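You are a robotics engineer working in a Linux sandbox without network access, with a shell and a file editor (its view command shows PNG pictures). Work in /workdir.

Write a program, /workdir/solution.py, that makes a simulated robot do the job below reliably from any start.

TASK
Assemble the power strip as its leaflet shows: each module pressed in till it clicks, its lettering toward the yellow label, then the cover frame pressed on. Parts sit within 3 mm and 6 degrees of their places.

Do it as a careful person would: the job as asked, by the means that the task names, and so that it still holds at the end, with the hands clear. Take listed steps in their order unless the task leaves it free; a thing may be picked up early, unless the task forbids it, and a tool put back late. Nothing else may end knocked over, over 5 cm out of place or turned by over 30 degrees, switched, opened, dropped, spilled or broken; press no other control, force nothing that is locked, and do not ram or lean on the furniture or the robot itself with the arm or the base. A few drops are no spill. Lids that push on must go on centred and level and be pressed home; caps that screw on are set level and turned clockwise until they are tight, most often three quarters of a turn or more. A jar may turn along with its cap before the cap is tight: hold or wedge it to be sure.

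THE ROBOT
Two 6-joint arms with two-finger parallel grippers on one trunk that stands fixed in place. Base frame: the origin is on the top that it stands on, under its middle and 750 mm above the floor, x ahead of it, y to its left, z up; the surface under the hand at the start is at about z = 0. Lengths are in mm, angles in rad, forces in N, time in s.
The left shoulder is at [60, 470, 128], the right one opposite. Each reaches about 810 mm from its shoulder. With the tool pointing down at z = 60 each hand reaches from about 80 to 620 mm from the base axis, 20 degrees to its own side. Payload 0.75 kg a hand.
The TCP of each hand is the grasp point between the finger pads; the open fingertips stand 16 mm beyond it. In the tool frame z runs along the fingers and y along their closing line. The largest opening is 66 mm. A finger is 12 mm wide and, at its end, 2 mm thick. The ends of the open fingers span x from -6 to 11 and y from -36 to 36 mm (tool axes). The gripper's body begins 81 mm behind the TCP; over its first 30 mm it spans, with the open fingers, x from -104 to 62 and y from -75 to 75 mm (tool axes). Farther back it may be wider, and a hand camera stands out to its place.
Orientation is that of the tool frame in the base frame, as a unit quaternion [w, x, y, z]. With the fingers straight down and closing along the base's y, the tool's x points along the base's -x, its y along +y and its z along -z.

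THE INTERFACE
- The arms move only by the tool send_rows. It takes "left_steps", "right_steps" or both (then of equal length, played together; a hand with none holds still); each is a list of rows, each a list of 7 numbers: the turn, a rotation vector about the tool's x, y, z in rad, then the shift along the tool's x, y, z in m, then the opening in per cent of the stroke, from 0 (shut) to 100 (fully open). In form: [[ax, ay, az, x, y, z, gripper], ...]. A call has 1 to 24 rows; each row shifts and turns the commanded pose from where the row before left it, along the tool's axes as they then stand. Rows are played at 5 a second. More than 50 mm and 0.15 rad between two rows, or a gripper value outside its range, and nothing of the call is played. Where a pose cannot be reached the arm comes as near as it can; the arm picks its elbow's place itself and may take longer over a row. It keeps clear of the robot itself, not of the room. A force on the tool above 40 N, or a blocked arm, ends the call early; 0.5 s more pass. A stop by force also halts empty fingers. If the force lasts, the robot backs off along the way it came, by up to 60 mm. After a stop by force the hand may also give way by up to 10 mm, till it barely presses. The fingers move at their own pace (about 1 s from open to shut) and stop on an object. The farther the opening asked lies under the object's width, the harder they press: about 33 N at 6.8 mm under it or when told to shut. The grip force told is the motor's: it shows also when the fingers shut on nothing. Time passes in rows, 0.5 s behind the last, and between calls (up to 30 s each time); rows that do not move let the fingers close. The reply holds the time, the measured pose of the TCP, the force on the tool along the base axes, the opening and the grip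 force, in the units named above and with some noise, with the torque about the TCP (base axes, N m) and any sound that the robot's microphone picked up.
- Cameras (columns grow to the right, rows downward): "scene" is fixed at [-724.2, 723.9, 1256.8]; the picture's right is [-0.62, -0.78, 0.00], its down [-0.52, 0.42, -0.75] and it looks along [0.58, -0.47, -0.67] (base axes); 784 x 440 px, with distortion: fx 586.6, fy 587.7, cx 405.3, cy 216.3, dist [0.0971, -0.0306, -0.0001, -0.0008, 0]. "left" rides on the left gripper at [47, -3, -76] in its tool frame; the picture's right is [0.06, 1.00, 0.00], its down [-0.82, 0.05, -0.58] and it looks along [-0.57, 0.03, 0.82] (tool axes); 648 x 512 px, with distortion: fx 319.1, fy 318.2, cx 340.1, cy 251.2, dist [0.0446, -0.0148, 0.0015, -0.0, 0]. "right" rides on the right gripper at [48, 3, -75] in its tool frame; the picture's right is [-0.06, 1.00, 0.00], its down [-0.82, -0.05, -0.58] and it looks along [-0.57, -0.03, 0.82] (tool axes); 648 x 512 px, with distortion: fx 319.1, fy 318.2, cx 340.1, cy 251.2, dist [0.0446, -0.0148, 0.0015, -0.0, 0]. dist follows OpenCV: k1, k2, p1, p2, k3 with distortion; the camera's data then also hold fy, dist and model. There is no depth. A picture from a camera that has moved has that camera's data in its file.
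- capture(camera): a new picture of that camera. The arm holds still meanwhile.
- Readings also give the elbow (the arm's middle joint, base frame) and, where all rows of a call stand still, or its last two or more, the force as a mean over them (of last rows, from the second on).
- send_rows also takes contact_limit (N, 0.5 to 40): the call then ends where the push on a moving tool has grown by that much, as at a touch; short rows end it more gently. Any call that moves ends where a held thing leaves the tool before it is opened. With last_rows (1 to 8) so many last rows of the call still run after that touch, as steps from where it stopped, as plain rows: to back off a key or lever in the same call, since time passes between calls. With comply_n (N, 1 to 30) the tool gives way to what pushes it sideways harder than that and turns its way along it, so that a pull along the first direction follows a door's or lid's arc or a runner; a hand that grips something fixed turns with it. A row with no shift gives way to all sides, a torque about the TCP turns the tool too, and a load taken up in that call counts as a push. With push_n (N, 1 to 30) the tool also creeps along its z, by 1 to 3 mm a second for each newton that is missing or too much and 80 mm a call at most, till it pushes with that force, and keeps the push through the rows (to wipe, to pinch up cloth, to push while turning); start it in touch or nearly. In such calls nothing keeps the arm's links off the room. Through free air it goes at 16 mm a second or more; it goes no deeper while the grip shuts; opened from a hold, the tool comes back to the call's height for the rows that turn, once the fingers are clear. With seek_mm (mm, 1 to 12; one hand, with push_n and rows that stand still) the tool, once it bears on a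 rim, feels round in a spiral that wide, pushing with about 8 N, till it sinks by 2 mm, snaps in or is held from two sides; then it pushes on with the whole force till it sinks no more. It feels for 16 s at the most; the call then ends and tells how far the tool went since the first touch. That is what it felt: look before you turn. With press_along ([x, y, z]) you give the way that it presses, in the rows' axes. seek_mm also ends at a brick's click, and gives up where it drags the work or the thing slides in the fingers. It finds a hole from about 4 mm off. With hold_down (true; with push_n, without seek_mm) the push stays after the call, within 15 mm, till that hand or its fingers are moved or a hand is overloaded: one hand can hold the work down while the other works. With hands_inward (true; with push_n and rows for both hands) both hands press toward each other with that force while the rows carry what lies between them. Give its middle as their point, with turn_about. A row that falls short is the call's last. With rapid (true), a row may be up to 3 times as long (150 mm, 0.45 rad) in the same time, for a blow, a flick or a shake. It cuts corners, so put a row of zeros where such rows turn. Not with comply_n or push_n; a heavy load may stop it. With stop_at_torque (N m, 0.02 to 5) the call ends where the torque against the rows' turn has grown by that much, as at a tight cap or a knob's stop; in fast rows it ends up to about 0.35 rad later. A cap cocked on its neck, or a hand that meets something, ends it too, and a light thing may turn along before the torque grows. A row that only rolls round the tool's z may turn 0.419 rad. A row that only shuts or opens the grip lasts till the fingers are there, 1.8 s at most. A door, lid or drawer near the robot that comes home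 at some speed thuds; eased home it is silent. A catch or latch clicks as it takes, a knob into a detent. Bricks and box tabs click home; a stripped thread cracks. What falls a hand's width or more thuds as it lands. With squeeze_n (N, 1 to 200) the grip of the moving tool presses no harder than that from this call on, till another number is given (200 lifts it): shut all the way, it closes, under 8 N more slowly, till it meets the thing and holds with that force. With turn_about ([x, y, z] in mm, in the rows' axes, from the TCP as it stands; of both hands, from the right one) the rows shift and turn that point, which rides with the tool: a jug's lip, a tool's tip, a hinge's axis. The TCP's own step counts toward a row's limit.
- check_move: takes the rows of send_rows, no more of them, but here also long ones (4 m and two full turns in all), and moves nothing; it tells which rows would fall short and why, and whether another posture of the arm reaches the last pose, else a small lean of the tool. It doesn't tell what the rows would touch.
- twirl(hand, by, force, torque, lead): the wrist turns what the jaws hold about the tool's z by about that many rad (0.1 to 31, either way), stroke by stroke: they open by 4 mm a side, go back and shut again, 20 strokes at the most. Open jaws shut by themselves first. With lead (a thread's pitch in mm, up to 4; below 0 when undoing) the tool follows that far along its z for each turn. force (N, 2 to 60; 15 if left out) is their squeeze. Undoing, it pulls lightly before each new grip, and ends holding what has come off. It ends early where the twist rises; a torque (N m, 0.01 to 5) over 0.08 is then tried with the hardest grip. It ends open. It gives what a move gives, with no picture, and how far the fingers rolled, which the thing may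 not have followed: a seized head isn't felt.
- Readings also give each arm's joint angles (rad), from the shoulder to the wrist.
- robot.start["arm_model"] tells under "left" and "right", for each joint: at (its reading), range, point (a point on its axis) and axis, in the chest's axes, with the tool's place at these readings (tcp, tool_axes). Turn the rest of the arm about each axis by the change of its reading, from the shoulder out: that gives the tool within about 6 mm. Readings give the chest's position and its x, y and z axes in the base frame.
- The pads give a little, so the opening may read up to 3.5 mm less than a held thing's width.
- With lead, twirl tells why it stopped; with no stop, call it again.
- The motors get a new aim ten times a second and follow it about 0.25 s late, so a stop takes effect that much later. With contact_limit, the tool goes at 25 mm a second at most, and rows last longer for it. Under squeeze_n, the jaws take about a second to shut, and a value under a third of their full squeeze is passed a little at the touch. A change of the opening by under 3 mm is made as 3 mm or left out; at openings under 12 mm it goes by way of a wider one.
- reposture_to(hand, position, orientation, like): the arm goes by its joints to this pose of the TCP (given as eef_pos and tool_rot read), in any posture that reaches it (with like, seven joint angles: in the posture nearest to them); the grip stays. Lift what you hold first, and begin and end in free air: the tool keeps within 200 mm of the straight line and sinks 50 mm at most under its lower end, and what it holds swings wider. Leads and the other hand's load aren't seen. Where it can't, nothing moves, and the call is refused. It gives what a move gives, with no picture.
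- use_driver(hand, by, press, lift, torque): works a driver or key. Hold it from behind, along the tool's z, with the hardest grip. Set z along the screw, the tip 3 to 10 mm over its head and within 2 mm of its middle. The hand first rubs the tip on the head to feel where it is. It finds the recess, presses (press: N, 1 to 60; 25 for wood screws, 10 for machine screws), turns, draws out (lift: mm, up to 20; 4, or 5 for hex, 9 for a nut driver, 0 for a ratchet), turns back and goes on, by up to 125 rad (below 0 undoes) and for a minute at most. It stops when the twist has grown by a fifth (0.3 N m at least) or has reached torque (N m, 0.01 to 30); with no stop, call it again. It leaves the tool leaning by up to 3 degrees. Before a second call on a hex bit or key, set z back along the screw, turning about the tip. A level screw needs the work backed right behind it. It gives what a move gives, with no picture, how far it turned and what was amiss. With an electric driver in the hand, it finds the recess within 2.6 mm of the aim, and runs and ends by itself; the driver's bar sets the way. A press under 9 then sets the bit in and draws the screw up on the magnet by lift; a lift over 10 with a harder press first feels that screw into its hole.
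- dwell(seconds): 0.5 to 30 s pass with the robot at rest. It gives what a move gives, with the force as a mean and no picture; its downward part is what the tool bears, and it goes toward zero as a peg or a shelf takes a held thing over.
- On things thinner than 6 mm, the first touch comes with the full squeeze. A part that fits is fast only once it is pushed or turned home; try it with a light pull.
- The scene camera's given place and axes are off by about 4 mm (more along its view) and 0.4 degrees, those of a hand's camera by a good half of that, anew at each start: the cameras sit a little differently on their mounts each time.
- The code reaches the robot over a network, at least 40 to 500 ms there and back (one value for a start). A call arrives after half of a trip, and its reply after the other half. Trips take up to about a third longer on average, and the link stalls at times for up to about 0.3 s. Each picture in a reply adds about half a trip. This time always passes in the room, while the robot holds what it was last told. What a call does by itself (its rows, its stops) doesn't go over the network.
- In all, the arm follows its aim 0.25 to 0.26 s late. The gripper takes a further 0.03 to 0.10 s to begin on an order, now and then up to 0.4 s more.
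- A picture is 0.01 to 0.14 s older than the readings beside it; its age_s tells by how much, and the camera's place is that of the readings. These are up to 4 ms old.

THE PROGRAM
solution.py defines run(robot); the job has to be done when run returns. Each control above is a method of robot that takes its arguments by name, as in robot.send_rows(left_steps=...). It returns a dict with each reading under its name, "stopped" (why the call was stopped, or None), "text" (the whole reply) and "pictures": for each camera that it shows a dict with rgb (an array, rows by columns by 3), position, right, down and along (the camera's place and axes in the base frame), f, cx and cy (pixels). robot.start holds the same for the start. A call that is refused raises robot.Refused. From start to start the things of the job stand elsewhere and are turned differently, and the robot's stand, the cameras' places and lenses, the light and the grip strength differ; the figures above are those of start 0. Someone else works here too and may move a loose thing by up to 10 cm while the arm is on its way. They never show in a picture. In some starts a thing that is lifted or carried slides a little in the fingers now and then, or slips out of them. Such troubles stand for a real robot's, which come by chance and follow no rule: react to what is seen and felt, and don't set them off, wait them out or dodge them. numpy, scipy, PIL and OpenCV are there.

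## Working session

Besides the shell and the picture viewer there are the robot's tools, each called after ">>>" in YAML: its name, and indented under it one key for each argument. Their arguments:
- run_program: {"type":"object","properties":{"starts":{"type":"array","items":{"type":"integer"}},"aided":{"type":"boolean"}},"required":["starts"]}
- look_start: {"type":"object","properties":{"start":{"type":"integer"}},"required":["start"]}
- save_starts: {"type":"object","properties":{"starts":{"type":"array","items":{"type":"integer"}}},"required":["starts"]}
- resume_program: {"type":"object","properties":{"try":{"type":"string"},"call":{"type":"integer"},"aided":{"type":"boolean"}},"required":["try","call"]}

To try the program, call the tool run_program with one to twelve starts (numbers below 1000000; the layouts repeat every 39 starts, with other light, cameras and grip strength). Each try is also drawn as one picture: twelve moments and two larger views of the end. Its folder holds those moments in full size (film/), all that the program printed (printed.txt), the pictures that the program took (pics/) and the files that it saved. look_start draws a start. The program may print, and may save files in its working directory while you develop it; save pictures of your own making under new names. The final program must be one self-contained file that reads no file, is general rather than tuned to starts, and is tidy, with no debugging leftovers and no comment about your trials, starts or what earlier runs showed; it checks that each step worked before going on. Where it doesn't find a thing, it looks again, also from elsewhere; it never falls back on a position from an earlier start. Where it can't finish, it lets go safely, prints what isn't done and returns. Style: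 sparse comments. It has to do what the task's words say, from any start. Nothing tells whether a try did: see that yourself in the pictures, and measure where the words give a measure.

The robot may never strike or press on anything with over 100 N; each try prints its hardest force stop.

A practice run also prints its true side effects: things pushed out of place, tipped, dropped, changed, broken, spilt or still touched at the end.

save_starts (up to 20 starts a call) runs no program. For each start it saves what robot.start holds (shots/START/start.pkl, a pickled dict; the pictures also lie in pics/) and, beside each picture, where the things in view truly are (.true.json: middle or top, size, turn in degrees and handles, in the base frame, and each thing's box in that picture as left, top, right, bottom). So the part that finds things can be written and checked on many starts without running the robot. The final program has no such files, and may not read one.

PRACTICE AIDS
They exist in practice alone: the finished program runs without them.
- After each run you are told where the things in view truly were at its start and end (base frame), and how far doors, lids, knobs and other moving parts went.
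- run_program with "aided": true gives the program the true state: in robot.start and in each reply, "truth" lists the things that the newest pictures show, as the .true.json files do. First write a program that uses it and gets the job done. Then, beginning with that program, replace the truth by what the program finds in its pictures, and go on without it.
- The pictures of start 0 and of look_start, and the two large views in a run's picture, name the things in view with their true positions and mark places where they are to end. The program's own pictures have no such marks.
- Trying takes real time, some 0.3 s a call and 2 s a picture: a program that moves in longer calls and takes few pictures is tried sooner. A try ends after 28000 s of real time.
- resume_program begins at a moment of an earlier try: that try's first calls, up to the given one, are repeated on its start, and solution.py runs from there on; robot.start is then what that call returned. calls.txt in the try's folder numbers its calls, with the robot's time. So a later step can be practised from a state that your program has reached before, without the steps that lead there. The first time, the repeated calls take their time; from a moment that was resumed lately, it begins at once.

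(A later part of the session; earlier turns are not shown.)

View /workdir/v/last.png

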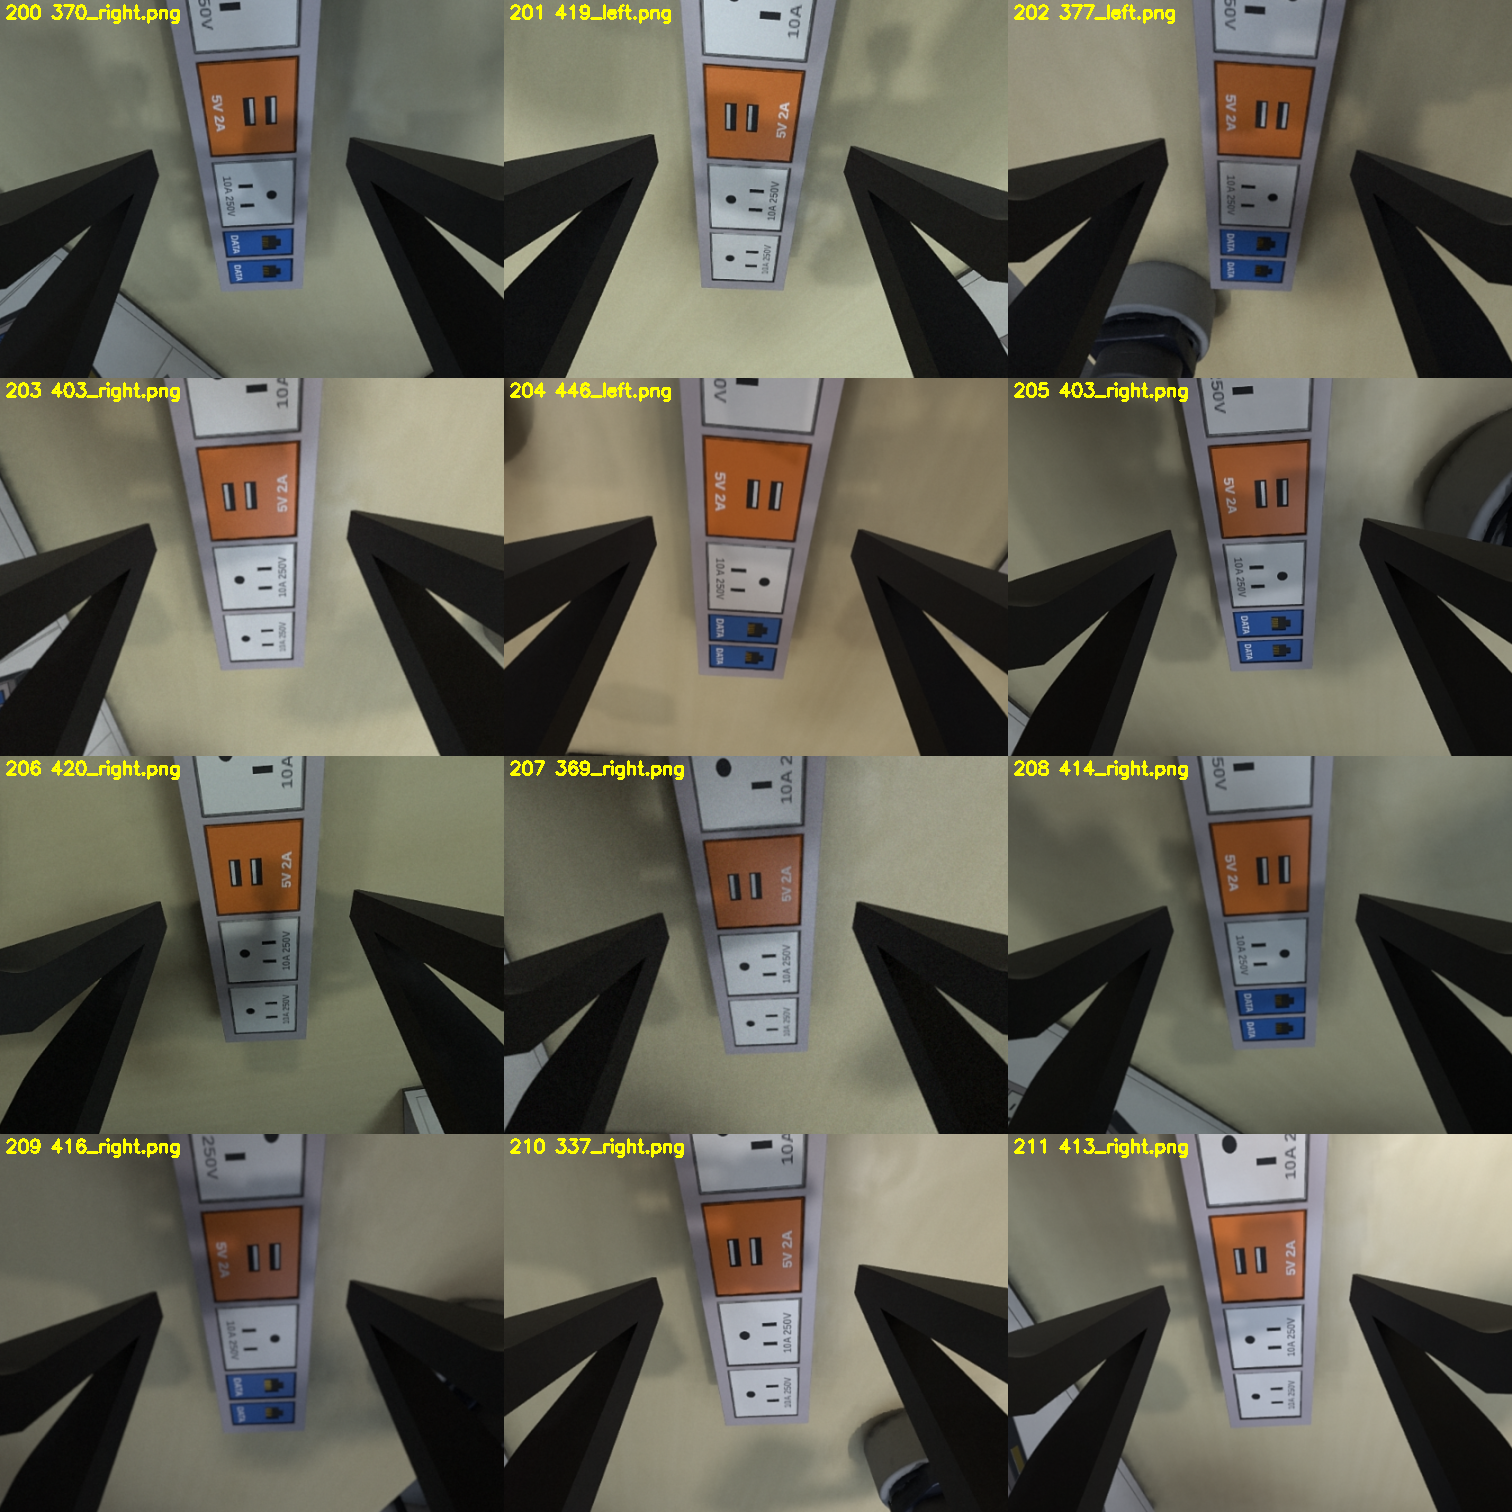

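>>> run_program:
  starts: [212,213,214,215,216,217,218,219,220,221,222,223]

```text
start 212: the program ran to its end; ended at 695 s after 367 calls; force stops 0; side effects: none; picture: runs/028_start212/film.png
truly, at the start (base frame, mm): strip housing middle [154.0, 55.0, 15.0], turned -114.0 degrees; white socket module middle [248.0, 248.0, 13.0], turned 60.0 degrees; white socket module middle [361.0, -190.0, 13.0], turned 114.0 degrees; orange charger module middle [445.0, -199.0, 13.0], turned 81.0 degrees; white socket module middle [311.0, 322.0, 13.0], turned -109.0 degrees; blue data module middle [190.0, -123.0, 11.0], turned 156.0 degrees; blue data module middle [324.0, 231.0, 11.0], turned 135.0 degrees; cover frame middle [342.0, -1.0, 6.0], turned -83.0 degrees; power strip leaflet middle [522.0, 90.0, 133.0], turned -91.0 degrees; tea towel middle [446.0, 465.0, 3.0], its own corners [[320.0, 565.0, 1.0], [319.0, 559.0, 3.0], [327.0, 560.0, 4.0], [330.0, 563.0, 7.0]], 26% lying open
truly, at the end (base frame, mm): strip housing middle [154.0, 55.0, 15.0], turned -114.0 degrees; white socket module middle [173.0, 99.0, 29.0], turned -114.0 degrees; white socket module middle [136.0, 15.0, 29.0], turned -114.0 degrees; orange charger module middle [155.0, 57.0, 29.0], turned -114.0 degrees; white socket module middle [192.0, 141.0, 29.0], turned -114.0 degrees; blue data module middle [121.0, -18.0, 29.0], turned -114.0 degrees; blue data module middle [111.0, -40.0, 29.0], turned -114.0 degrees; cover frame middle [154.0, 55.0, 36.0], turned -114.0 degrees; tea towel middle [446.0, 465.0, 3.0], its own corners [[320.0, 565.0, 1.0], [319.0, 559.0, 3.0], [327.0, 560.0, 4.0], [330.0, 563.0, 7.0]], 26% lying open
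The power strip is assembled.

start 213: the program ran to its end; ended at 654 s after 342 calls; force stops 0; side effects: none; picture: runs/028_start213/film.png
truly, at the start (base frame, mm): strip housing middle [191.0, 71.0, 15.0], turned 26.0 degrees; white socket module middle [108.0, 277.0, 13.0], turned 61.0 degrees; white socket module middle [189.0, -60.0, 13.0], turned 26.0 degrees; orange charger module middle [450.0, -252.0, 13.0], turned 145.0 degrees; white socket module middle [366.0, 128.0, 13.0], turned 173.0 degrees; blue data module middle [267.0, -187.0, 11.0], turned 151.0 degrees; blue data module middle [273.0, 295.0, 11.0], turned -171.0 degrees; cover frame middle [383.0, -83.0, 6.0], turned -88.0 degrees; power strip leaflet middle [535.0, 89.0, 133.0], turned -90.0 degrees; tea towel middle [446.0, 465.0, 3.0], its own corners [[320.0, 565.0, 1.0], [319.0, 559.0, 3.0], [327.0, 560.0, 4.0], [330.0, 563.0, 7.0]], 26% lying open
truly, at the end (base frame, mm): strip housing middle [191.0, 71.0, 15.0], turned 26.0 degrees; white socket module middle [230.0, 91.0, 29.0], turned 26.0 degrees; white socket module middle [106.0, 29.0, 29.0], turned 26.0 degrees; orange charger module middle [189.0, 70.0, 29.0], turned 27.0 degrees; white socket module middle [148.0, 50.0, 29.0], turned 26.0 degrees; blue data module middle [284.0, 118.0, 29.0], turned 26.0 degrees; blue data module middle [262.0, 107.0, 29.0], turned 26.0 degrees; cover frame middle [191.0, 71.0, 36.0], turned 26.0 degrees; tea towel middle [446.0, 465.0, 3.0], its own corners [[320.0, 565.0, 1.0], [319.0, 559.0, 3.0], [327.0, 560.0, 4.0], [330.0, 563.0, 7.0]], 26% lying open
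The power strip is assembled.

start 214: the program ran to its end; ended at 668 s after 396 calls; force stops 0; side effects: none; picture: runs/028_start214/film.png
truly, at the start (base frame, mm): strip housing middle [168.0, -128.0, 15.0], turned -92.0 degrees; white socket module middle [187.0, 75.0, 13.0], turned 159.0 degrees; white socket module middle [374.0, -302.0, 13.0], turned -120.0 degrees; orange charger module middle [239.0, -317.0, 13.0], turned 22.0 degrees; white socket module middle [328.0, 105.0, 13.0], turned -3.0 degrees; blue data module middle [282.0, -224.0, 11.0], turned 49.0 degrees; blue data module middle [374.0, 219.0, 11.0], turned 87.0 degrees; cover frame middle [340.0, -59.0, 6.0], turned 69.0 degrees; power strip leaflet middle [527.0, 97.0, 133.0], turned -91.0 degrees
truly, at the end (base frame, mm): strip housing middle [168.0, -128.0, 15.0], turned -92.0 degrees; white socket module middle [166.0, -172.0, 29.0], turned -92.0 degrees; white socket module middle [170.0, -80.0, 29.0], turned -92.0 degrees; orange charger module middle [168.0, -126.0, 29.0], turned -92.0 degrees; white socket module middle [171.0, -34.0, 29.0], turned -92.0 degrees; blue data module middle [164.0, -232.0, 29.0], turned -92.0 degrees; blue data module middle [164.0, -207.0, 29.0], turned -92.0 degrees; cover frame middle [168.0, -128.0, 36.0], turned -92.0 degrees; tea towel middle [446.0, 465.0, 3.0], its own corners [[320.0, 565.0, 1.0], [319.0, 559.0, 3.0], [327.0, 560.0, 4.0], [330.0, 563.0, 7.0]], 26% lying open
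The power strip is assembled.

start 215: the program ran to its end; ended at 702 s after 424 calls; force stops 0; side effects: none; picture: runs/028_start215/film.png
truly, at the start (base frame, mm): strip housing middle [275.0, 61.0, 15.0], turned -96.0 degrees; white socket module middle [184.0, -18.0, 13.0], turned -94.0 degrees; white socket module middle [456.0, -267.0, 13.0], turned 63.0 degrees; orange charger module middle [115.0, -42.0, 13.0], turned -67.0 degrees; white socket module middle [121.0, 85.0, 13.0], turned -126.0 degrees; blue data module middle [137.0, -113.0, 11.0], turned -32.0 degrees; blue data module middle [197.0, 234.0, 11.0], turned 25.0 degrees; cover frame middle [364.0, 70.0, 6.0], turned -89.0 degrees; power strip leaflet middle [521.0, 178.0, 133.0], turned -90.0 degrees; tea towel middle [446.0, 565.0, 3.0], its own corners [[319.0, 665.0, 1.0], [319.0, 659.0, 3.0], [327.0, 660.0, 4.0], [330.0, 663.0, 7.0]], 26% lying open
truly, at the end (base frame, mm): strip housing middle [275.0, 61.0, 15.0], turned -96.0 degrees; white socket module middle [284.0, 154.0, 29.0], turned -96.0 degrees; white socket module middle [270.0, 17.0, 29.0], turned -96.0 degrees; orange charger module middle [275.0, 63.0, 29.0], turned -96.0 degrees; white socket module middle [280.0, 109.0, 29.0], turned -96.0 degrees; blue data module middle [264.0, -43.0, 30.0], turned -96.0 degrees; blue data module middle [267.0, -18.0, 29.0], turned -96.0 degrees; cover frame middle [275.0, 61.0, 36.0], turned -96.0 degrees; tea towel middle [446.0, 565.0, 3.0], its own corners [[319.0, 665.0, 1.0], [319.0, 659.0, 3.0], [327.0, 660.0, 4.0], [330.0, 663.0, 7.0]], 26% lying open; power strip leaflet middle [521.0, 178.0, 133.0], turned -90.0 degrees
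The power strip is assembled.

start 216: the program ran to its end; ended at 634 s after 337 calls; force stops 1, the hardest at 40 N; side effects: none; picture: runs/028_start216/film.png
truly, at the start (base frame, mm): strip housing middle [165.0, 127.0, 15.0], turned -46.0 degrees; white socket module middle [187.0, 347.0, 13.0], turned 66.0 degrees; white socket module middle [246.0, -28.0, 13.0], turned 12.0 degrees; orange charger module middle [381.0, -19.0, 13.0], turned 169.0 degrees; white socket module middle [269.0, 286.0, 13.0], turned -125.0 degrees; blue data module middle [231.0, -201.0, 11.0], turned 150.0 degrees; blue data module middle [310.0, 471.0, 11.0], turned -28.0 degrees; cover frame middle [374.0, 231.0, 6.0], turned -90.0 degrees; power strip leaflet middle [527.0, 294.0, 133.0], turned -89.0 degrees; tea towel middle [446.0, 665.0, 3.0], its own corners [[319.0, 765.0, 1.0], [319.0, 759.0, 3.0], [327.0, 760.0, 4.0], [330.0, 763.0, 7.0]], 26% lying open
truly, at the end (base frame, mm): strip housing middle [165.0, 127.0, 15.0], turned -46.0 degrees; white socket module middle [196.0, 95.0, 29.0], turned -45.0 degrees; white socket module middle [131.0, 161.0, 29.0], turned -45.0 degrees; orange charger module middle [163.0, 128.0, 29.0], turned -45.0 degrees; white socket module middle [99.0, 194.0, 30.0], turned -45.0 degrees; blue data module middle [220.0, 70.0, 29.0], turned -46.0 degrees; blue data module middle [238.0, 52.0, 29.0], turned -46.0 degrees; cover frame middle [165.0, 127.0, 36.0], turned -46.0 degrees; power strip leaflet middle [527.0, 294.0, 133.0], turned -89.0 degrees
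The power strip is assembled.

start 217: the program ran to its end; ended at 569 s after 350 calls; force stops 0; side effects: none; picture: runs/028_start217/film.png
truly, at the start (base frame, mm): strip housing middle [273.0, 83.0, 15.0], turned -81.0 degrees; white socket module middle [237.0, 316.0, 13.0], turned -125.0 degrees; white socket module middle [194.0, -128.0, 13.0], turned 1.0 degrees; orange charger module middle [270.0, -109.0, 13.0], turned 146.0 degrees; white socket module middle [366.0, 118.0, 13.0], turned -21.0 degrees; blue data module middle [253.0, -193.0, 11.0], turned -6.0 degrees; blue data module middle [102.0, 124.0, 11.0], turned 148.0 degrees; cover frame middle [480.0, -168.0, 6.0], turned 118.0 degrees; power strip leaflet middle [529.0, 200.0, 133.0], turned -90.0 degrees; tea towel middle [446.0, 565.0, 3.0], its own corners [[320.0, 665.0, 1.0], [319.0, 659.0, 3.0], [327.0, 660.0, 4.0], [330.0, 663.0, 7.0]], 26% lying open; used paper cup middle [766.0, -26.0, 46.0], turned -111.0 degrees
truly, at the end (base frame, mm): strip housing middle [273.0, 83.0, 15.0], turned -81.0 degrees; white socket module middle [266.0, 131.0, 29.0], turned -81.0 degrees; white socket module middle [280.0, 40.0, 29.0], turned -81.0 degrees; orange charger module middle [273.0, 85.0, 29.0], turned -81.0 degrees; white socket module middle [259.0, 176.0, 30.0], turned -81.0 degrees; blue data module middle [289.0, -20.0, 29.0], turned -81.0 degrees; blue data module middle [285.0, 5.0, 29.0], turned -81.0 degrees; cover frame middle [273.0, 83.0, 36.0], turned -81.0 degrees; power strip leaflet middle [529.0, 200.0, 133.0], turned -90.0 degrees; tea towel middle [446.0, 565.0, 3.0], its own corners [[320.0, 665.0, 1.0], [319.0, 659.0, 3.0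], [327.0, 660.0, 4.0], [330.0, 663.0, 7.0]], 26% lying open
The power strip is assembled.

start 218: the program ran to its end; ended at 623 s after 336 calls; force stops 0; side effects: none; picture: runs/028_start218/film.png
truly, at the start (base frame, mm): strip housing middle [280.0, 122.0, 15.0], turned -95.0 degrees; white socket module middle [181.0, 364.0, 13.0], turned -15.0 degrees; white socket module middle [146.0, -141.0, 13.0], turned -172.0 degrees; orange charger module middle [249.0, -326.0, 13.0], turned -168.0 degrees; white socket module middle [181.0, 61.0, 13.0], turned -173.0 degrees; blue data module middle [91.0, 40.0, 11.0], turned -119.0 degrees; blue data module middle [301.0, 392.0, 11.0], turned 39.0 degrees; cover frame middle [372.0, 73.0, 6.0], turned -88.0 degrees; power strip leaflet middle [529.0, 200.0, 133.0], turned -90.0 degrees; tea towel middle [446.0, 565.0, 3.0], its own corners [[319.0, 665.0, 1.0], [319.0, 659.0, 3.0], [327.0, 660.0, 4.0], [330.0, 663.0, 7.0]], 26% lying open
truly, at the end (base frame, mm): strip housing middle [280.0, 122.0, 15.0], turned -95.0 degrees; white socket module middle [289.0, 215.0, 29.0], turned -95.0 degrees; white socket module middle [276.0, 78.0, 29.0], turned -95.0 degrees; orange charger module middle [281.0, 124.0, 29.0], turned -95.0 degrees; white socket module middle [285.0, 170.0, 29.0], turned -95.0 degrees; blue data module middle [271.0, 18.0, 29.0], turned -95.0 degrees; blue data module middle [273.0, 43.0, 29.0], turned -95.0 degrees; cover frame middle [280.0, 122.0, 36.0], turned -95.0 degrees; power strip leaflet middle [529.0, 200.0, 133.0], turned -90.0 degrees; tea towel middle [446.0, 565.0, 3.0], its own corners [[319.0, 665.0, 1.0], [319.0, 659.0, 3.0],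 [327.0, 660.0, 4.0], [330.0, 663.0, 7.0]], 26% lying open
The power strip is assembled.

start 219: the program ran to its end; ended at 644 s after 362 calls; force stops 0; side effects: none; picture: runs/028_start219/film.png
truly, at the start (base frame, mm): strip housing middle [273.0, 2.0, 15.0], turned 97.0 degrees; white socket module middle [273.0, -179.0, 13.0], turned -135.0 degrees; white socket module middle [286.0, -253.0, 13.0], turned 116.0 degrees; orange charger module middle [184.0, -361.0, 13.0], turned -122.0 degrees; white socket module middle [259.0, 362.0, 13.0], turned 111.0 degrees; blue data module middle [134.0, 38.0, 11.0], turned 43.0 degrees; blue data module middle [344.0, 171.0, 11.0], turned 29.0 degrees; cover frame middle [370.0, -30.0, 6.0], turned -90.0 degrees; power strip leaflet middle [515.0, 105.0, 133.0], turned -90.0 degrees; tea towel middle [446.0, 465.0, 3.0], its own corners [[320.0, 565.0, 1.0], [319.0, 559.0, 3.0], [327.0, 560.0, 4.0], [330.0, 563.0, 7.0]], 26% lying open
truly, at the end (base frame, mm): strip housing middle [273.0, 2.0, 15.0], turned 97.0 degrees; white socket module middle [279.0, -46.0, 29.0], turned 98.0 degrees; white socket module middle [285.0, -91.0, 29.0], turned 98.0 degrees; orange charger module middle [273.0, 0.0, 29.0], turned 98.0 degrees; white socket module middle [267.0, 46.0, 29.0], turned 97.0 degrees; blue data module middle [259.0, 106.0, 29.0], turned 97.0 degrees; blue data module middle [263.0, 81.0, 29.0], turned 97.0 degrees; cover frame middle [273.0, 2.0, 36.0], turned 98.0 degrees; tea towel middle [446.0, 465.0, 3.0], its own corners [[320.0, 565.0, 1.0], [319.0, 559.0, 3.0], [327.0, 560.0, 4.0], [330.0, 563.0, 7.0]], 26% lying open
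The power strip is assembled.

start 220: the program ran to its end; ended at 552 s after 352 calls; force stops 0; side effects: none; picture: runs/028_start220/film.png
truly, at the start (base frame, mm): strip housing middle [229.0, 10.0, 15.0], turned -91.0 degrees; white socket module middle [194.0, 254.0, 13.0], turned -61.0 degrees; white socket module middle [467.0, -120.0, 13.0], turned 8.0 degrees; orange charger module middle [21.0, -95.0, 13.0], turned 79.0 degrees; white socket module middle [298.0, 184.0, 13.0], turned 73.0 degrees; blue data module middle [355.0, -267.0, 11.0], turned -41.0 degrees; blue data module middle [137.0, 59.0, 11.0], turned -99.0 degrees; cover frame middle [315.0, 6.0, 6.0], turned -93.0 degrees; power strip leaflet middle [479.0, 150.0, 133.0], turned -90.0 degrees; tea towel middle [396.0, 515.0, 3.0], its own corners [[270.0, 615.0, 1.0], [269.0, 609.0, 3.0], [277.0, 610.0, 4.0], [280.0, 613.0, 7.0]], 26% lying open; used paper cup middle [716.0, -76.0, 46.0], turned -111.0 degrees; used paper cup middle [719.0, -186.0, 46.0], turned -90.0 degrees
truly, at the end (base frame, mm): strip housing middle [229.0, 10.0, 15.0], turned -91.0 degrees; white socket module middle [231.0, 104.0, 29.0], turned -91.0 degrees; white socket module middle [229.0, -34.0, 29.0], turned -91.0 degrees; orange charger module middle [229.0, 12.0, 29.0], turned -91.0 degrees; white socket module middle [230.0, 58.0, 29.0], turned -91.0 degrees; blue data module middle [228.0, -70.0, 29.0], turned -91.0 degrees; blue data module middle [228.0, -95.0, 29.0], turned -91.0 degrees; cover frame middle [229.0, 10.0, 36.0], turned -91.0 degrees; tea towel middle [396.0, 515.0, 3.0], its own corners [[270.0, 615.0, 1.0], [269.0, 609.0, 3.0], [277.0,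 610.0, 4.0], [280.0, 613.0, 7.0]], 26% lying open; power strip leaflet middle [479.0, 150.0, 133.0], turned -90.0 degrees
The power strip is assembled.

start 221: the program ran to its end; ended at 735 s after 379 calls; force stops 0; side effects: none; picture: runs/028_start221/film.png
truly, at the start (base frame, mm): strip housing middle [233.0, 215.0, 15.0], turned 76.0 degrees; white socket module middle [65.0, -69.0, 13.0], turned -6.0 degrees; white socket module middle [202.0, -25.0, 13.0], turned 56.0 degrees; orange charger module middle [199.0, -128.0, 13.0], turned 23.0 degrees; white socket module middle [82.0, 280.0, 13.0], turned 27.0 degrees; blue data module middle [146.0, -270.0, 11.0], turned 172.0 degrees; blue data module middle [127.0, -87.0, 11.0], turned 90.0 degrees; cover frame middle [335.0, -62.0, 6.0], turned -90.0 degrees; tea towel middle [396.0, 465.0, 3.0], its own corners [[269.0, 565.0, 1.0], [269.0, 559.0, 3.0], [277.0, 560.0, 4.0], [280.0, 563.0, 7.0]], 26% lying open; pinched used paper cup middle [729.0, -357.0, 46.0], turned -90.0 degrees; used paper cup middle [719.0, -236.0, 46.0], turned -90.0 degrees; power strip leaflet middle [479.0, 100.0, 133.0], turned -90.0 degrees
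truly, at the end (base frame, mm): strip housing middle [233.0, 215.0, 15.0], turned 76.0 degrees; white socket module middle [244.0, 258.0, 29.0], turned 76.0 degrees; white socket module middle [210.0, 124.0, 29.0], turned 76.0 degrees; orange charger module middle [232.0, 213.0, 29.0], turned 76.0 degrees; white socket module middle [221.0, 169.0, 29.0], turned 75.0 degrees; blue data module middle [252.0, 292.0, 29.0], turned 76.0 degrees; blue data module middle [258.0, 317.0, 29.0], turned 76.0 degrees; cover frame middle [233.0, 215.0, 36.0], turned 76.0 degrees; tea towel middle [396.0, 465.0, 3.0], its own corners [[269.0, 565.0, 1.0], [269.0, 559.0, 3.0], [277.0, 560.0, 4.0], [280.0, 563.0, 7.0]], 26% lying open; power strip leaflet middle [479.0, 100.0, 133.0], turned -90.0 degrees
The power strip is assembled.

start 222: the program ran to its end; ended at 454 s after 286 calls; force stops 0; side effects: none; picture: runs/028_start222/film.png
truly, at the start (base frame, mm): strip housing middle [44.0, 209.0, 15.0], turned -66.0 degrees; white socket module middle [202.0, 22.0, 13.0], turned 77.0 degrees; white socket module middle [82.0, -87.0, 13.0], turned -42.0 degrees; orange charger module middle [190.0, -88.0, 13.0], turned 149.0 degrees; white socket module middle [197.0, 397.0, 13.0], turned -14.0 degrees; blue data module middle [95.0, -15.0, 11.0], turned -139.0 degrees; blue data module middle [164.0, 105.0, 11.0], turned -132.0 degrees; cover frame middle [282.0, 55.0, 6.0], turned -94.0 degrees; power strip leaflet middle [462.0, 231.0, 133.0], turned -90.0 degrees; pinched used paper cup middle [729.0, -207.0, 46.0], turned -90.0 degrees
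truly, at the end (base frame, mm): strip housing middle [44.0, 209.0, 15.0], turned -66.0 degrees; white socket module middle [25.0, 253.0, 30.0], turned -66.0 degrees; white socket module middle [61.0, 168.0, 29.0], turned -66.0 degrees; orange charger module middle [43.0, 211.0, 30.0], turned -66.0 degrees; white socket module middle [6.0, 295.0, 30.0], turned -66.0 degrees; blue data module middle [86.0, 113.0, 29.0], turned -66.0 degrees; blue data module middle [76.0, 136.0, 29.0], turned -66.0 degrees; cover frame middle [44.0, 209.0, 36.0], turned -66.0 degrees; power strip leaflet middle [462.0, 231.0, 133.0], turned -90.0 degrees; tea towel middle [396.0, 615.0, 3.0], its own corners [[269.0, 715.0, 1.0], [269.0, 709.0, 3.0], [277.0, 710.0, 4.0], [280.0, 713.0, 7.0]], 26% lying open
The power strip is assembled.

start 223: the program ran to its end; ended at 569 s after 352 calls; force stops 0; side effects: none; picture: runs/028_start223/film.png
truly, at the start (base frame, mm): strip housing middle [185.0, -97.0, 15.0], turned -171.0 degrees; white socket module middle [135.0, 64.0, 13.0], turned 135.0 degrees; white socket module middle [214.0, 76.0, 13.0], turned -3.0 degrees; orange charger module middle [138.0, -317.0, 13.0], turned 130.0 degrees; white socket module middle [224.0, 8.0, 13.0], turned -71.0 degrees; blue data module middle [264.0, -187.0, 11.0], turned -161.0 degrees; blue data module middle [169.0, 197.0, 11.0], turned 142.0 degrees; cover frame middle [377.0, -11.0, 6.0], turned -91.0 degrees; power strip leaflet middle [524.0, 61.0, 133.0], turned -91.0 degrees; tea towel middle [446.0, 465.0, 3.0], its own corners [[319.0, 565.0, 1.0], [319.0, 559.0, 3.0], [327.0, 560.0, 4.0], [330.0, 563.0, 7.0]], 26% lying open
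truly, at the end (base frame, mm): strip housing middle [185.0, -97.0, 15.0], turned -171.0 degrees; white socket module middle [278.0, -82.0, 29.0], turned -171.0 degrees; white socket module middle [142.0, -104.0, 29.0], turned -171.0 degrees; orange charger module middle [187.0, -97.0, 29.0], turned -171.0 degrees; white socket module middle [232.0, -89.0, 29.0], turned -171.0 degrees; blue data module middle [82.0, -114.0, 29.0], turned -171.0 degrees; blue data module middle [106.0, -110.0, 29.0], turned -171.0 degrees; cover frame middle [185.0, -97.0, 36.0], turned -171.0 degrees; tea towel middle [446.0, 465.0, 3.0], its own corners [[319.0, 565.0, 1.0], [319.0, 559.0, 3.0], [327.0, 560.0, 4.0], [330.0, 563.0, 7.0]], 26% lying open
The power strip is assembled.
```

```bash
cd /workdir; cat runs/027_start200/pics/370_right.json; ls runs/027_start200/film; cat runs/027_start200/printed.txt | cut -c1-300
```

```text
{"position": [183.8, -16.2, 175.1], "right": [-0.9336, 0.3578, 0.0213], "down": [0.2992, 0.7451, 0.5961], "along": [0.1974, 0.5628, -0.8026], "f": 319.1, "cx": 340.1, "cy": 251.2, "fy": 318.2, "dist": [0.0446, -0.0148, 0.0015, -0.0, 0], "model": "radial", "age_s": 0.017}00_0s.png
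01_27s.png
02_80s.png
03_105s.png
04_135s.png
05_170s.png
06_201s.png
07_254s.png
08_315s.png
09_391s.png
10_487s.png
11_573s.png
The power strip is assembled.
```

```bash
cd /workdir; md5sum solution.py backup/solution_027.py runs/028_start223/solution.py; ls runs | tail -3
```

```text
3bbb9fffe2fe69ac4cb448c106ae7657  solution.py
3bbb9fffe2fe69ac4cb448c106ae7657  backup/solution_027.py
3bbb9fffe2fe69ac4cb448c106ae7657  runs/028_start223/solution.py
028_start221
028_start222
028_start223
```

>>> run_program:
  starts: [224,225,226,227,228,229,230,231]

```text
start 224: the program ran to its end; ended at 741 s after 358 calls; force stops 1, the hardest at 40 N; side effects: none; picture: runs/029_start224/film.png
truly, at the start (base frame, mm): strip housing middle [198.0, 19.0, 15.0], turned 177.0 degrees; white socket module middle [131.0, 142.0, 13.0], turned -6.0 degrees; white socket module middle [158.0, -191.0, 13.0], turned 126.0 degrees; orange charger module middle [350.0, -401.0, 13.0], turned 57.0 degrees; white socket module middle [204.0, -78.0, 13.0], turned -10.0 degrees; blue data module middle [347.0, -289.0, 11.0], turned 131.0 degrees; blue data module middle [277.0, 121.0, 11.0], turned -140.0 degrees; cover frame middle [370.0, -80.0, 6.0], turned -90.0 degrees; power strip leaflet middle [525.0, 45.0, 133.0], turned -88.0 degrees; tea towel middle [446.0, 415.0, 3.0], its own corners [[319.0, 515.0, 1.0], [319.0, 509.0, 3.0], [327.0, 510.0, 4.0], [330.0, 513.0, 7.0]], 26% lying open; used paper cup middle [766.0, -176.0, 46.0], turned -110.0 degrees; used paper cup middle [769.0, -286.0, 46.0], turned -90.0 degrees
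truly, at the end (base frame, mm): strip housing middle [198.0, 19.0, 15.0], turned 177.0 degrees; white socket module middle [292.0, 14.0, 29.0], turned 177.0 degrees; white socket module middle [246.0, 16.0, 29.0], turned 177.0 degrees; orange charger module middle [200.0, 19.0, 29.0], turned 177.0 degrees; white socket module middle [155.0, 21.0, 29.0], turned 177.0 degrees; blue data module middle [119.0, 22.0, 29.0], turned 177.0 degrees; blue data module middle [94.0, 23.0, 29.0], turned 177.0 degrees; cover frame middle [198.0, 19.0, 36.0], turned 177.0 degrees; tea towel middle [446.0, 415.0, 3.0], its own corners [[319.0, 515.0, 1.0], [319.0, 509.0, 3.0], [327.0, 510.0, 4.0], [330.0, 513.0, 7.0]], 26% lying open
The power strip is assembled.

start 225: the program ran to its end; ended at 619 s after 341 calls; force stops 0; side effects: none; picture: runs/029_start225/film.png
truly, at the start (base frame, mm): strip housing middle [279.0, -27.0, 15.0], turned -86.0 degrees; white socket module middle [235.0, 255.0, 13.0], turned 145.0 degrees; white socket module middle [196.0, -189.0, 13.0], turned -59.0 degrees; orange charger module middle [288.0, -299.0, 13.0], turned -40.0 degrees; white socket module middle [312.0, 218.0, 13.0], turned -113.0 degrees; blue data module middle [435.0, -257.0, 11.0], turned -158.0 degrees; blue data module middle [142.0, -34.0, 11.0], turned -163.0 degrees; cover frame middle [374.0, -84.0, 6.0], turned 91.0 degrees; power strip leaflet middle [533.0, 101.0, 133.0], turned -88.0 degrees; tea towel middle [446.0, 465.0, 3.0], its own corners [[320.0, 565.0, 1.0], [319.0, 559.0, 3.0], [327.0, 560.0, 4.0], [330.0, 563.0, 7.0]], 26% lying open
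truly, at the end (base frame, mm): strip housing middle [279.0, -27.0, 15.0], turned -86.0 degrees; white socket module middle [275.0, 21.0, 29.0], turned -86.0 degrees; white socket module middle [282.0, -71.0, 29.0], turned -86.0 degrees; orange charger module middle [279.0, -25.0, 29.0], turned -86.0 degrees; white socket module middle [272.0, 67.0, 29.0], turned -86.0 degrees; blue data module middle [284.0, -106.0, 30.0], turned -86.0 degrees; blue data module middle [286.0, -131.0, 29.0], turned -86.0 degrees; cover frame middle [279.0, -27.0, 36.0], turned -86.0 degrees; tea towel middle [446.0, 465.0, 3.0], its own corners [[320.0, 565.0, 1.0], [319.0, 559.0, 3.0], [327.0, 560.0, 4.0], [330.0, 563.0, 7.0]], 26% lying open
The power strip is assembled.

start 226: the program ran to its end; ended at 551 s after 356 calls; force stops 0; side effects: none; picture: runs/029_start226/film.png
truly, at the start (base frame, mm): strip housing middle [290.0, 25.0, 15.0], turned 90.0 degrees; white socket module middle [372.0, 307.0, 13.0], turned -69.0 degrees; white socket module middle [458.0, -162.0, 13.0], turned 87.0 degrees; orange charger module middle [154.0, 65.0, 13.0], turned 15.0 degrees; white socket module middle [203.0, 351.0, 13.0], turned -125.0 degrees; blue data module middle [173.0, 192.0, 11.0], turned 82.0 degrees; blue data module middle [245.0, 421.0, 11.0], turned -79.0 degrees; cover frame middle [382.0, 111.0, 6.0], turned -89.0 degrees; power strip leaflet middle [529.0, 200.0, 133.0], turned -90.0 degrees; tea towel middle [446.0, 565.0, 3.0], its own corners [[319.0, 665.0, 1.0], [319.0, 659.0, 3.0], [327.0, 660.0, 4.0], [330.0, 663.0, 7.0]], 26% lying open
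truly, at the end (base frame, mm): strip housing middle [290.0, 25.0, 15.0], turned 90.0 degrees; white socket module middle [290.0, -23.0, 29.0], turned 90.0 degrees; white socket module middle [290.0, -69.0, 29.0], turned 90.0 degrees; orange charger module middle [290.0, 23.0, 29.0], turned 90.0 degrees; white socket module middle [290.0, 69.0, 29.0], turned 90.0 degrees; blue data module middle [290.0, 104.0, 29.0], turned 90.0 degrees; blue data module middle [290.0, 129.0, 29.0], turned 90.0 degrees; cover frame middle [290.0, 25.0, 36.0], turned 90.0 degrees; power strip leaflet middle [529.0, 200.0, 133.0], turned -90.0 degrees; tea towel middle [446.0, 565.0, 3.0], its own corners [[319.0, 665.0, 1.0], [319.0, 659.0, 3.0], [327.0, 660.0, 4.0], [330.0, 663.0, 7.0]], 26% lying open
The power strip is assembled.

start 227: the program ran to its end; ended at 763 s after 369 calls; force stops 0; side effects: none; picture: runs/029_start227/film.png
truly, at the start (base frame, mm): strip housing middle [260.0, 7.0, 15.0], turned -88.0 degrees; white socket module middle [188.0, 268.0, 13.0], turned 6.0 degrees; white socket module middle [114.0, -172.0, 13.0], turned -156.0 degrees; orange charger module middle [450.0, -189.0, 13.0], turned 11.0 degrees; white socket module middle [122.0, 89.0, 13.0], turned 44.0 degrees; blue data module middle [247.0, -195.0, 11.0], turned -139.0 degrees; blue data module middle [253.0, 317.0, 11.0], turned 115.0 degrees; cover frame middle [369.0, -24.0, 6.0], turned -91.0 degrees; power strip leaflet middle [530.0, 84.0, 133.0], turned -86.0 degrees; tea towel middle [446.0, 465.0, 3.0], its own corners [[320.0, 565.0, 1.0], [319.0, 559.0, 3.0], [327.0, 560.0, 4.0], [330.0, 563.0, 7.0]], 26% lying open
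truly, at the end (base frame, mm): strip housing middle [260.0, 7.0, 15.0], turned -88.0 degrees; white socket module middle [258.0, 101.0, 29.0], turned -88.0 degrees; white socket module middle [262.0, -37.0, 29.0], turned -88.0 degrees; orange charger module middle [260.0, 9.0, 29.0], turned -88.0 degrees; white socket module middle [259.0, 55.0, 29.0], turned -88.0 degrees; blue data module middle [263.0, -97.0, 29.0], turned -88.0 degrees; blue data module middle [263.0, -72.0, 29.0], turned -88.0 degrees; cover frame middle [260.0, 7.0, 36.0], turned -88.0 degrees; tea towel middle [446.0, 465.0, 3.0], its own corners [[320.0, 565.0, 1.0], [319.0, 559.0, 3.0], [327.0, 560.0, 4.0], [330.0, 563.0, 7.0]], 26% lying open
The power strip is assembled.

start 228: the program ran to its end; ended at 532 s after 336 calls; force stops 0; side effects: none; picture: runs/029_start228/film.png
truly, at the start (base frame, mm): strip housing middle [171.0, -27.0, 15.0], turned -87.0 degrees; white socket module middle [294.0, 307.0, 13.0], turned -66.0 degrees; white socket module middle [369.0, -223.0, 13.0], turned -32.0 degrees; orange charger module middle [199.0, -364.0, 13.0], turned 85.0 degrees; white socket module middle [184.0, 202.0, 13.0], turned -124.0 degrees; blue data module middle [345.0, -146.0, 11.0], turned 18.0 degrees; blue data module middle [380.0, 235.0, 11.0], turned 13.0 degrees; cover frame middle [311.0, 47.0, 6.0], turned -77.0 degrees; power strip leaflet middle [533.0, 105.0, 133.0], turned -90.0 degrees; tea towel middle [446.0, 465.0, 3.0], its own corners [[320.0, 565.0, 1.0], [319.0, 559.0, 3.0], [327.0, 560.0, 4.0], [330.0, 563.0, 7.0]], 26% lying open; used paper cup middle [766.0, -126.0, 46.0], turned -111.0 degrees
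truly, at the end (base frame, mm): strip housing middle [171.0, -27.0, 15.0], turned -87.0 degrees; white socket module middle [166.0, 67.0, 29.0], turned -87.0 degrees; white socket module middle [173.0, -71.0, 29.0], turned -87.0 degrees; orange charger module middle [170.0, -25.0, 29.0], turned -87.0 degrees; white socket module middle [168.0, 21.0, 29.0], turned -87.0 degrees; blue data module middle [174.0, -107.0, 29.0], turned -87.0 degrees; blue data module middle [176.0, -132.0, 29.0], turned -87.0 degrees; cover frame middle [171.0, -27.0, 36.0], turned -87.0 degrees; tea towel middle [446.0, 465.0, 3.0], its own corners [[320.0, 565.0, 1.0], [319.0, 559.0, 3.0], [327.0, 560.0, 4.0], [330.0, 563.0, 7.0]], 26% lying open
The power strip is assembled.

start 229: the program ran to its end; ended at 606 s after 344 calls; force stops 0; side effects: none; picture: runs/029_start229/film.png
truly, at the start (base frame, mm): strip housing middle [287.0, 52.0, 15.0], turned -87.0 degrees; white socket module middle [107.0, -80.0, 13.0], turned 155.0 degrees; white socket module middle [202.0, -188.0, 13.0], turned 88.0 degrees; orange charger module middle [304.0, -193.0, 13.0], turned -167.0 degrees; white socket module middle [151.0, 92.0, 13.0], turned 99.0 degrees; blue data module middle [395.0, -153.0, 11.0], turned 85.0 degrees; blue data module middle [182.0, -109.0, 11.0], turned 43.0 degrees; cover frame middle [381.0, 31.0, 6.0], turned -90.0 degrees; power strip leaflet middle [529.0, 150.0, 133.0], turned -90.0 degrees; used paper cup middle [769.0, -186.0, 46.0], turned -90.0 degrees; used paper cup middle [766.0, -76.0, 46.0], turned -111.0 degrees
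truly, at the end (base frame, mm): strip housing middle [287.0, 52.0, 15.0], turned -87.0 degrees; white socket module middle [282.0, 146.0, 29.0], turned -87.0 degrees; white socket module middle [289.0, 8.0, 29.0], turned -87.0 degrees; orange charger module middle [287.0, 54.0, 30.0], turned -87.0 degrees; white socket module middle [284.0, 100.0, 29.0], turned -87.0 degrees; blue data module middle [290.0, -27.0, 29.0], turned -87.0 degrees; blue data module middle [291.0, -52.0, 29.0], turned -87.0 degrees; cover frame middle [287.0, 52.0, 36.0], turned -87.0 degrees; tea towel middle [446.0, 515.0, 3.0], its own corners [[320.0, 615.0, 1.0], [319.0, 609.0, 3.0], [327.0, 610.0, 4.0], [330.0, 613.0, 7.0]], 26% lying open; power strip leaflet middle [529.0, 150.0, 133.0], turned -90.0 degrees
The power strip is assembled.

start 230: the program ran to its end; ended at 659 s after 363 calls; force stops 0; side effects: none; picture: runs/029_start230/film.png
truly, at the start (base frame, mm): strip housing middle [279.0, 30.0, 15.0], turned 87.0 degrees; white socket module middle [134.0, 68.0, 13.0], turned -171.0 degrees; white socket module middle [195.0, -323.0, 13.0], turned -59.0 degrees; orange charger module middle [385.0, -279.0, 13.0], turned 47.0 degrees; white socket module middle [197.0, 320.0, 13.0], turned 180.0 degrees; blue data module middle [172.0, -34.0, 11.0], turned -127.0 degrees; blue data module middle [84.0, 240.0, 11.0], turned -75.0 degrees; cover frame middle [359.0, -75.0, 6.0], turned -91.0 degrees; power strip leaflet middle [523.0, 28.0, 133.0], turned -89.0 degrees; tea towel middle [446.0, 465.0, 3.0], its own corners [[319.0, 565.0, 1.0], [319.0, 559.0, 3.0], [327.0, 560.0, 4.0], [330.0, 563.0, 7.0]], 26% lying open
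truly, at the end (base frame, mm): strip housing middle [279.0, 30.0, 15.0], turned 87.0 degrees; white socket module middle [274.0, -64.0, 29.0], turned 87.0 degrees; white socket module middle [276.0, -18.0, 29.0], turned 87.0 degrees; orange charger module middle [278.0, 28.0, 29.0], turned 87.0 degrees; white socket module middle [281.0, 74.0, 29.0], turned 87.0 degrees; blue data module middle [282.0, 109.0, 29.0], turned 87.0 degrees; blue data module middle [283.0, 134.0, 29.0], turned 87.0 degrees; cover frame middle [279.0, 30.0, 36.0], turned 87.0 degrees; tea towel middle [446.0, 465.0, 3.0], its own corners [[319.0, 565.0, 1.0], [319.0, 559.0, 3.0], [327.0, 560.0, 4.0], [330.0, 563.0, 7.0]], 26% lying open
The power strip is assembled.

start 231: the program ran to its end; ended at 568 s after 345 calls; force stops 0; side effects: none; picture: runs/029_start231/film.png
truly, at the start (base frame, mm): strip housing middle [203.0, -104.0, 15.0], turned 117.0 degrees; white socket module middle [72.0, 150.0, 13.0], turned 175.0 degrees; white socket module middle [139.0, 68.0, 13.0], turned -89.0 degrees; orange charger module middle [260.0, -332.0, 13.0], turned -145.0 degrees; white socket module middle [248.0, 103.0, 13.0], turned 57.0 degrees; blue data module middle [358.0, -257.0, 11.0], turned -68.0 degrees; blue data module middle [246.0, 202.0, 11.0], turned -132.0 degrees; cover frame middle [370.0, -5.0, 6.0], turned -88.0 degrees; power strip leaflet middle [529.0, 57.0, 133.0], turned -87.0 degrees; tea towel middle [446.0, 465.0, 3.0], its own corners [[320.0, 565.0, 1.0], [319.0, 559.0, 3.0], [327.0, 560.0, 4.0], [330.0, 563.0, 7.0]], 26% lying open
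truly, at the end (base frame, mm): strip housing middle [203.0, -104.0, 15.0], turned 117.0 degrees; white socket module middle [183.0, -65.0, 29.0], turned 117.0 degrees; white socket module middle [246.0, -188.0, 29.0], turned 117.0 degrees; orange charger module middle [204.0, -106.0, 29.0], turned 117.0 degrees; white socket module middle [225.0, -147.0, 29.0], turned 117.0 degrees; blue data module middle [155.0, -11.0, 29.0], turned 117.0 degrees; blue data module middle [167.0, -33.0, 29.0], turned 117.0 degrees; cover frame middle [203.0, -104.0, 36.0], turned 117.0 degrees; tea towel middle [446.0, 465.0, 3.0], its own corners [[320.0, 565.0, 1.0], [319.0, 559.0, 3.0], [327.0, 560.0, 4.0], [330.0, 563.0, 7.0]], 26% lying open
The power strip is assembled.
```

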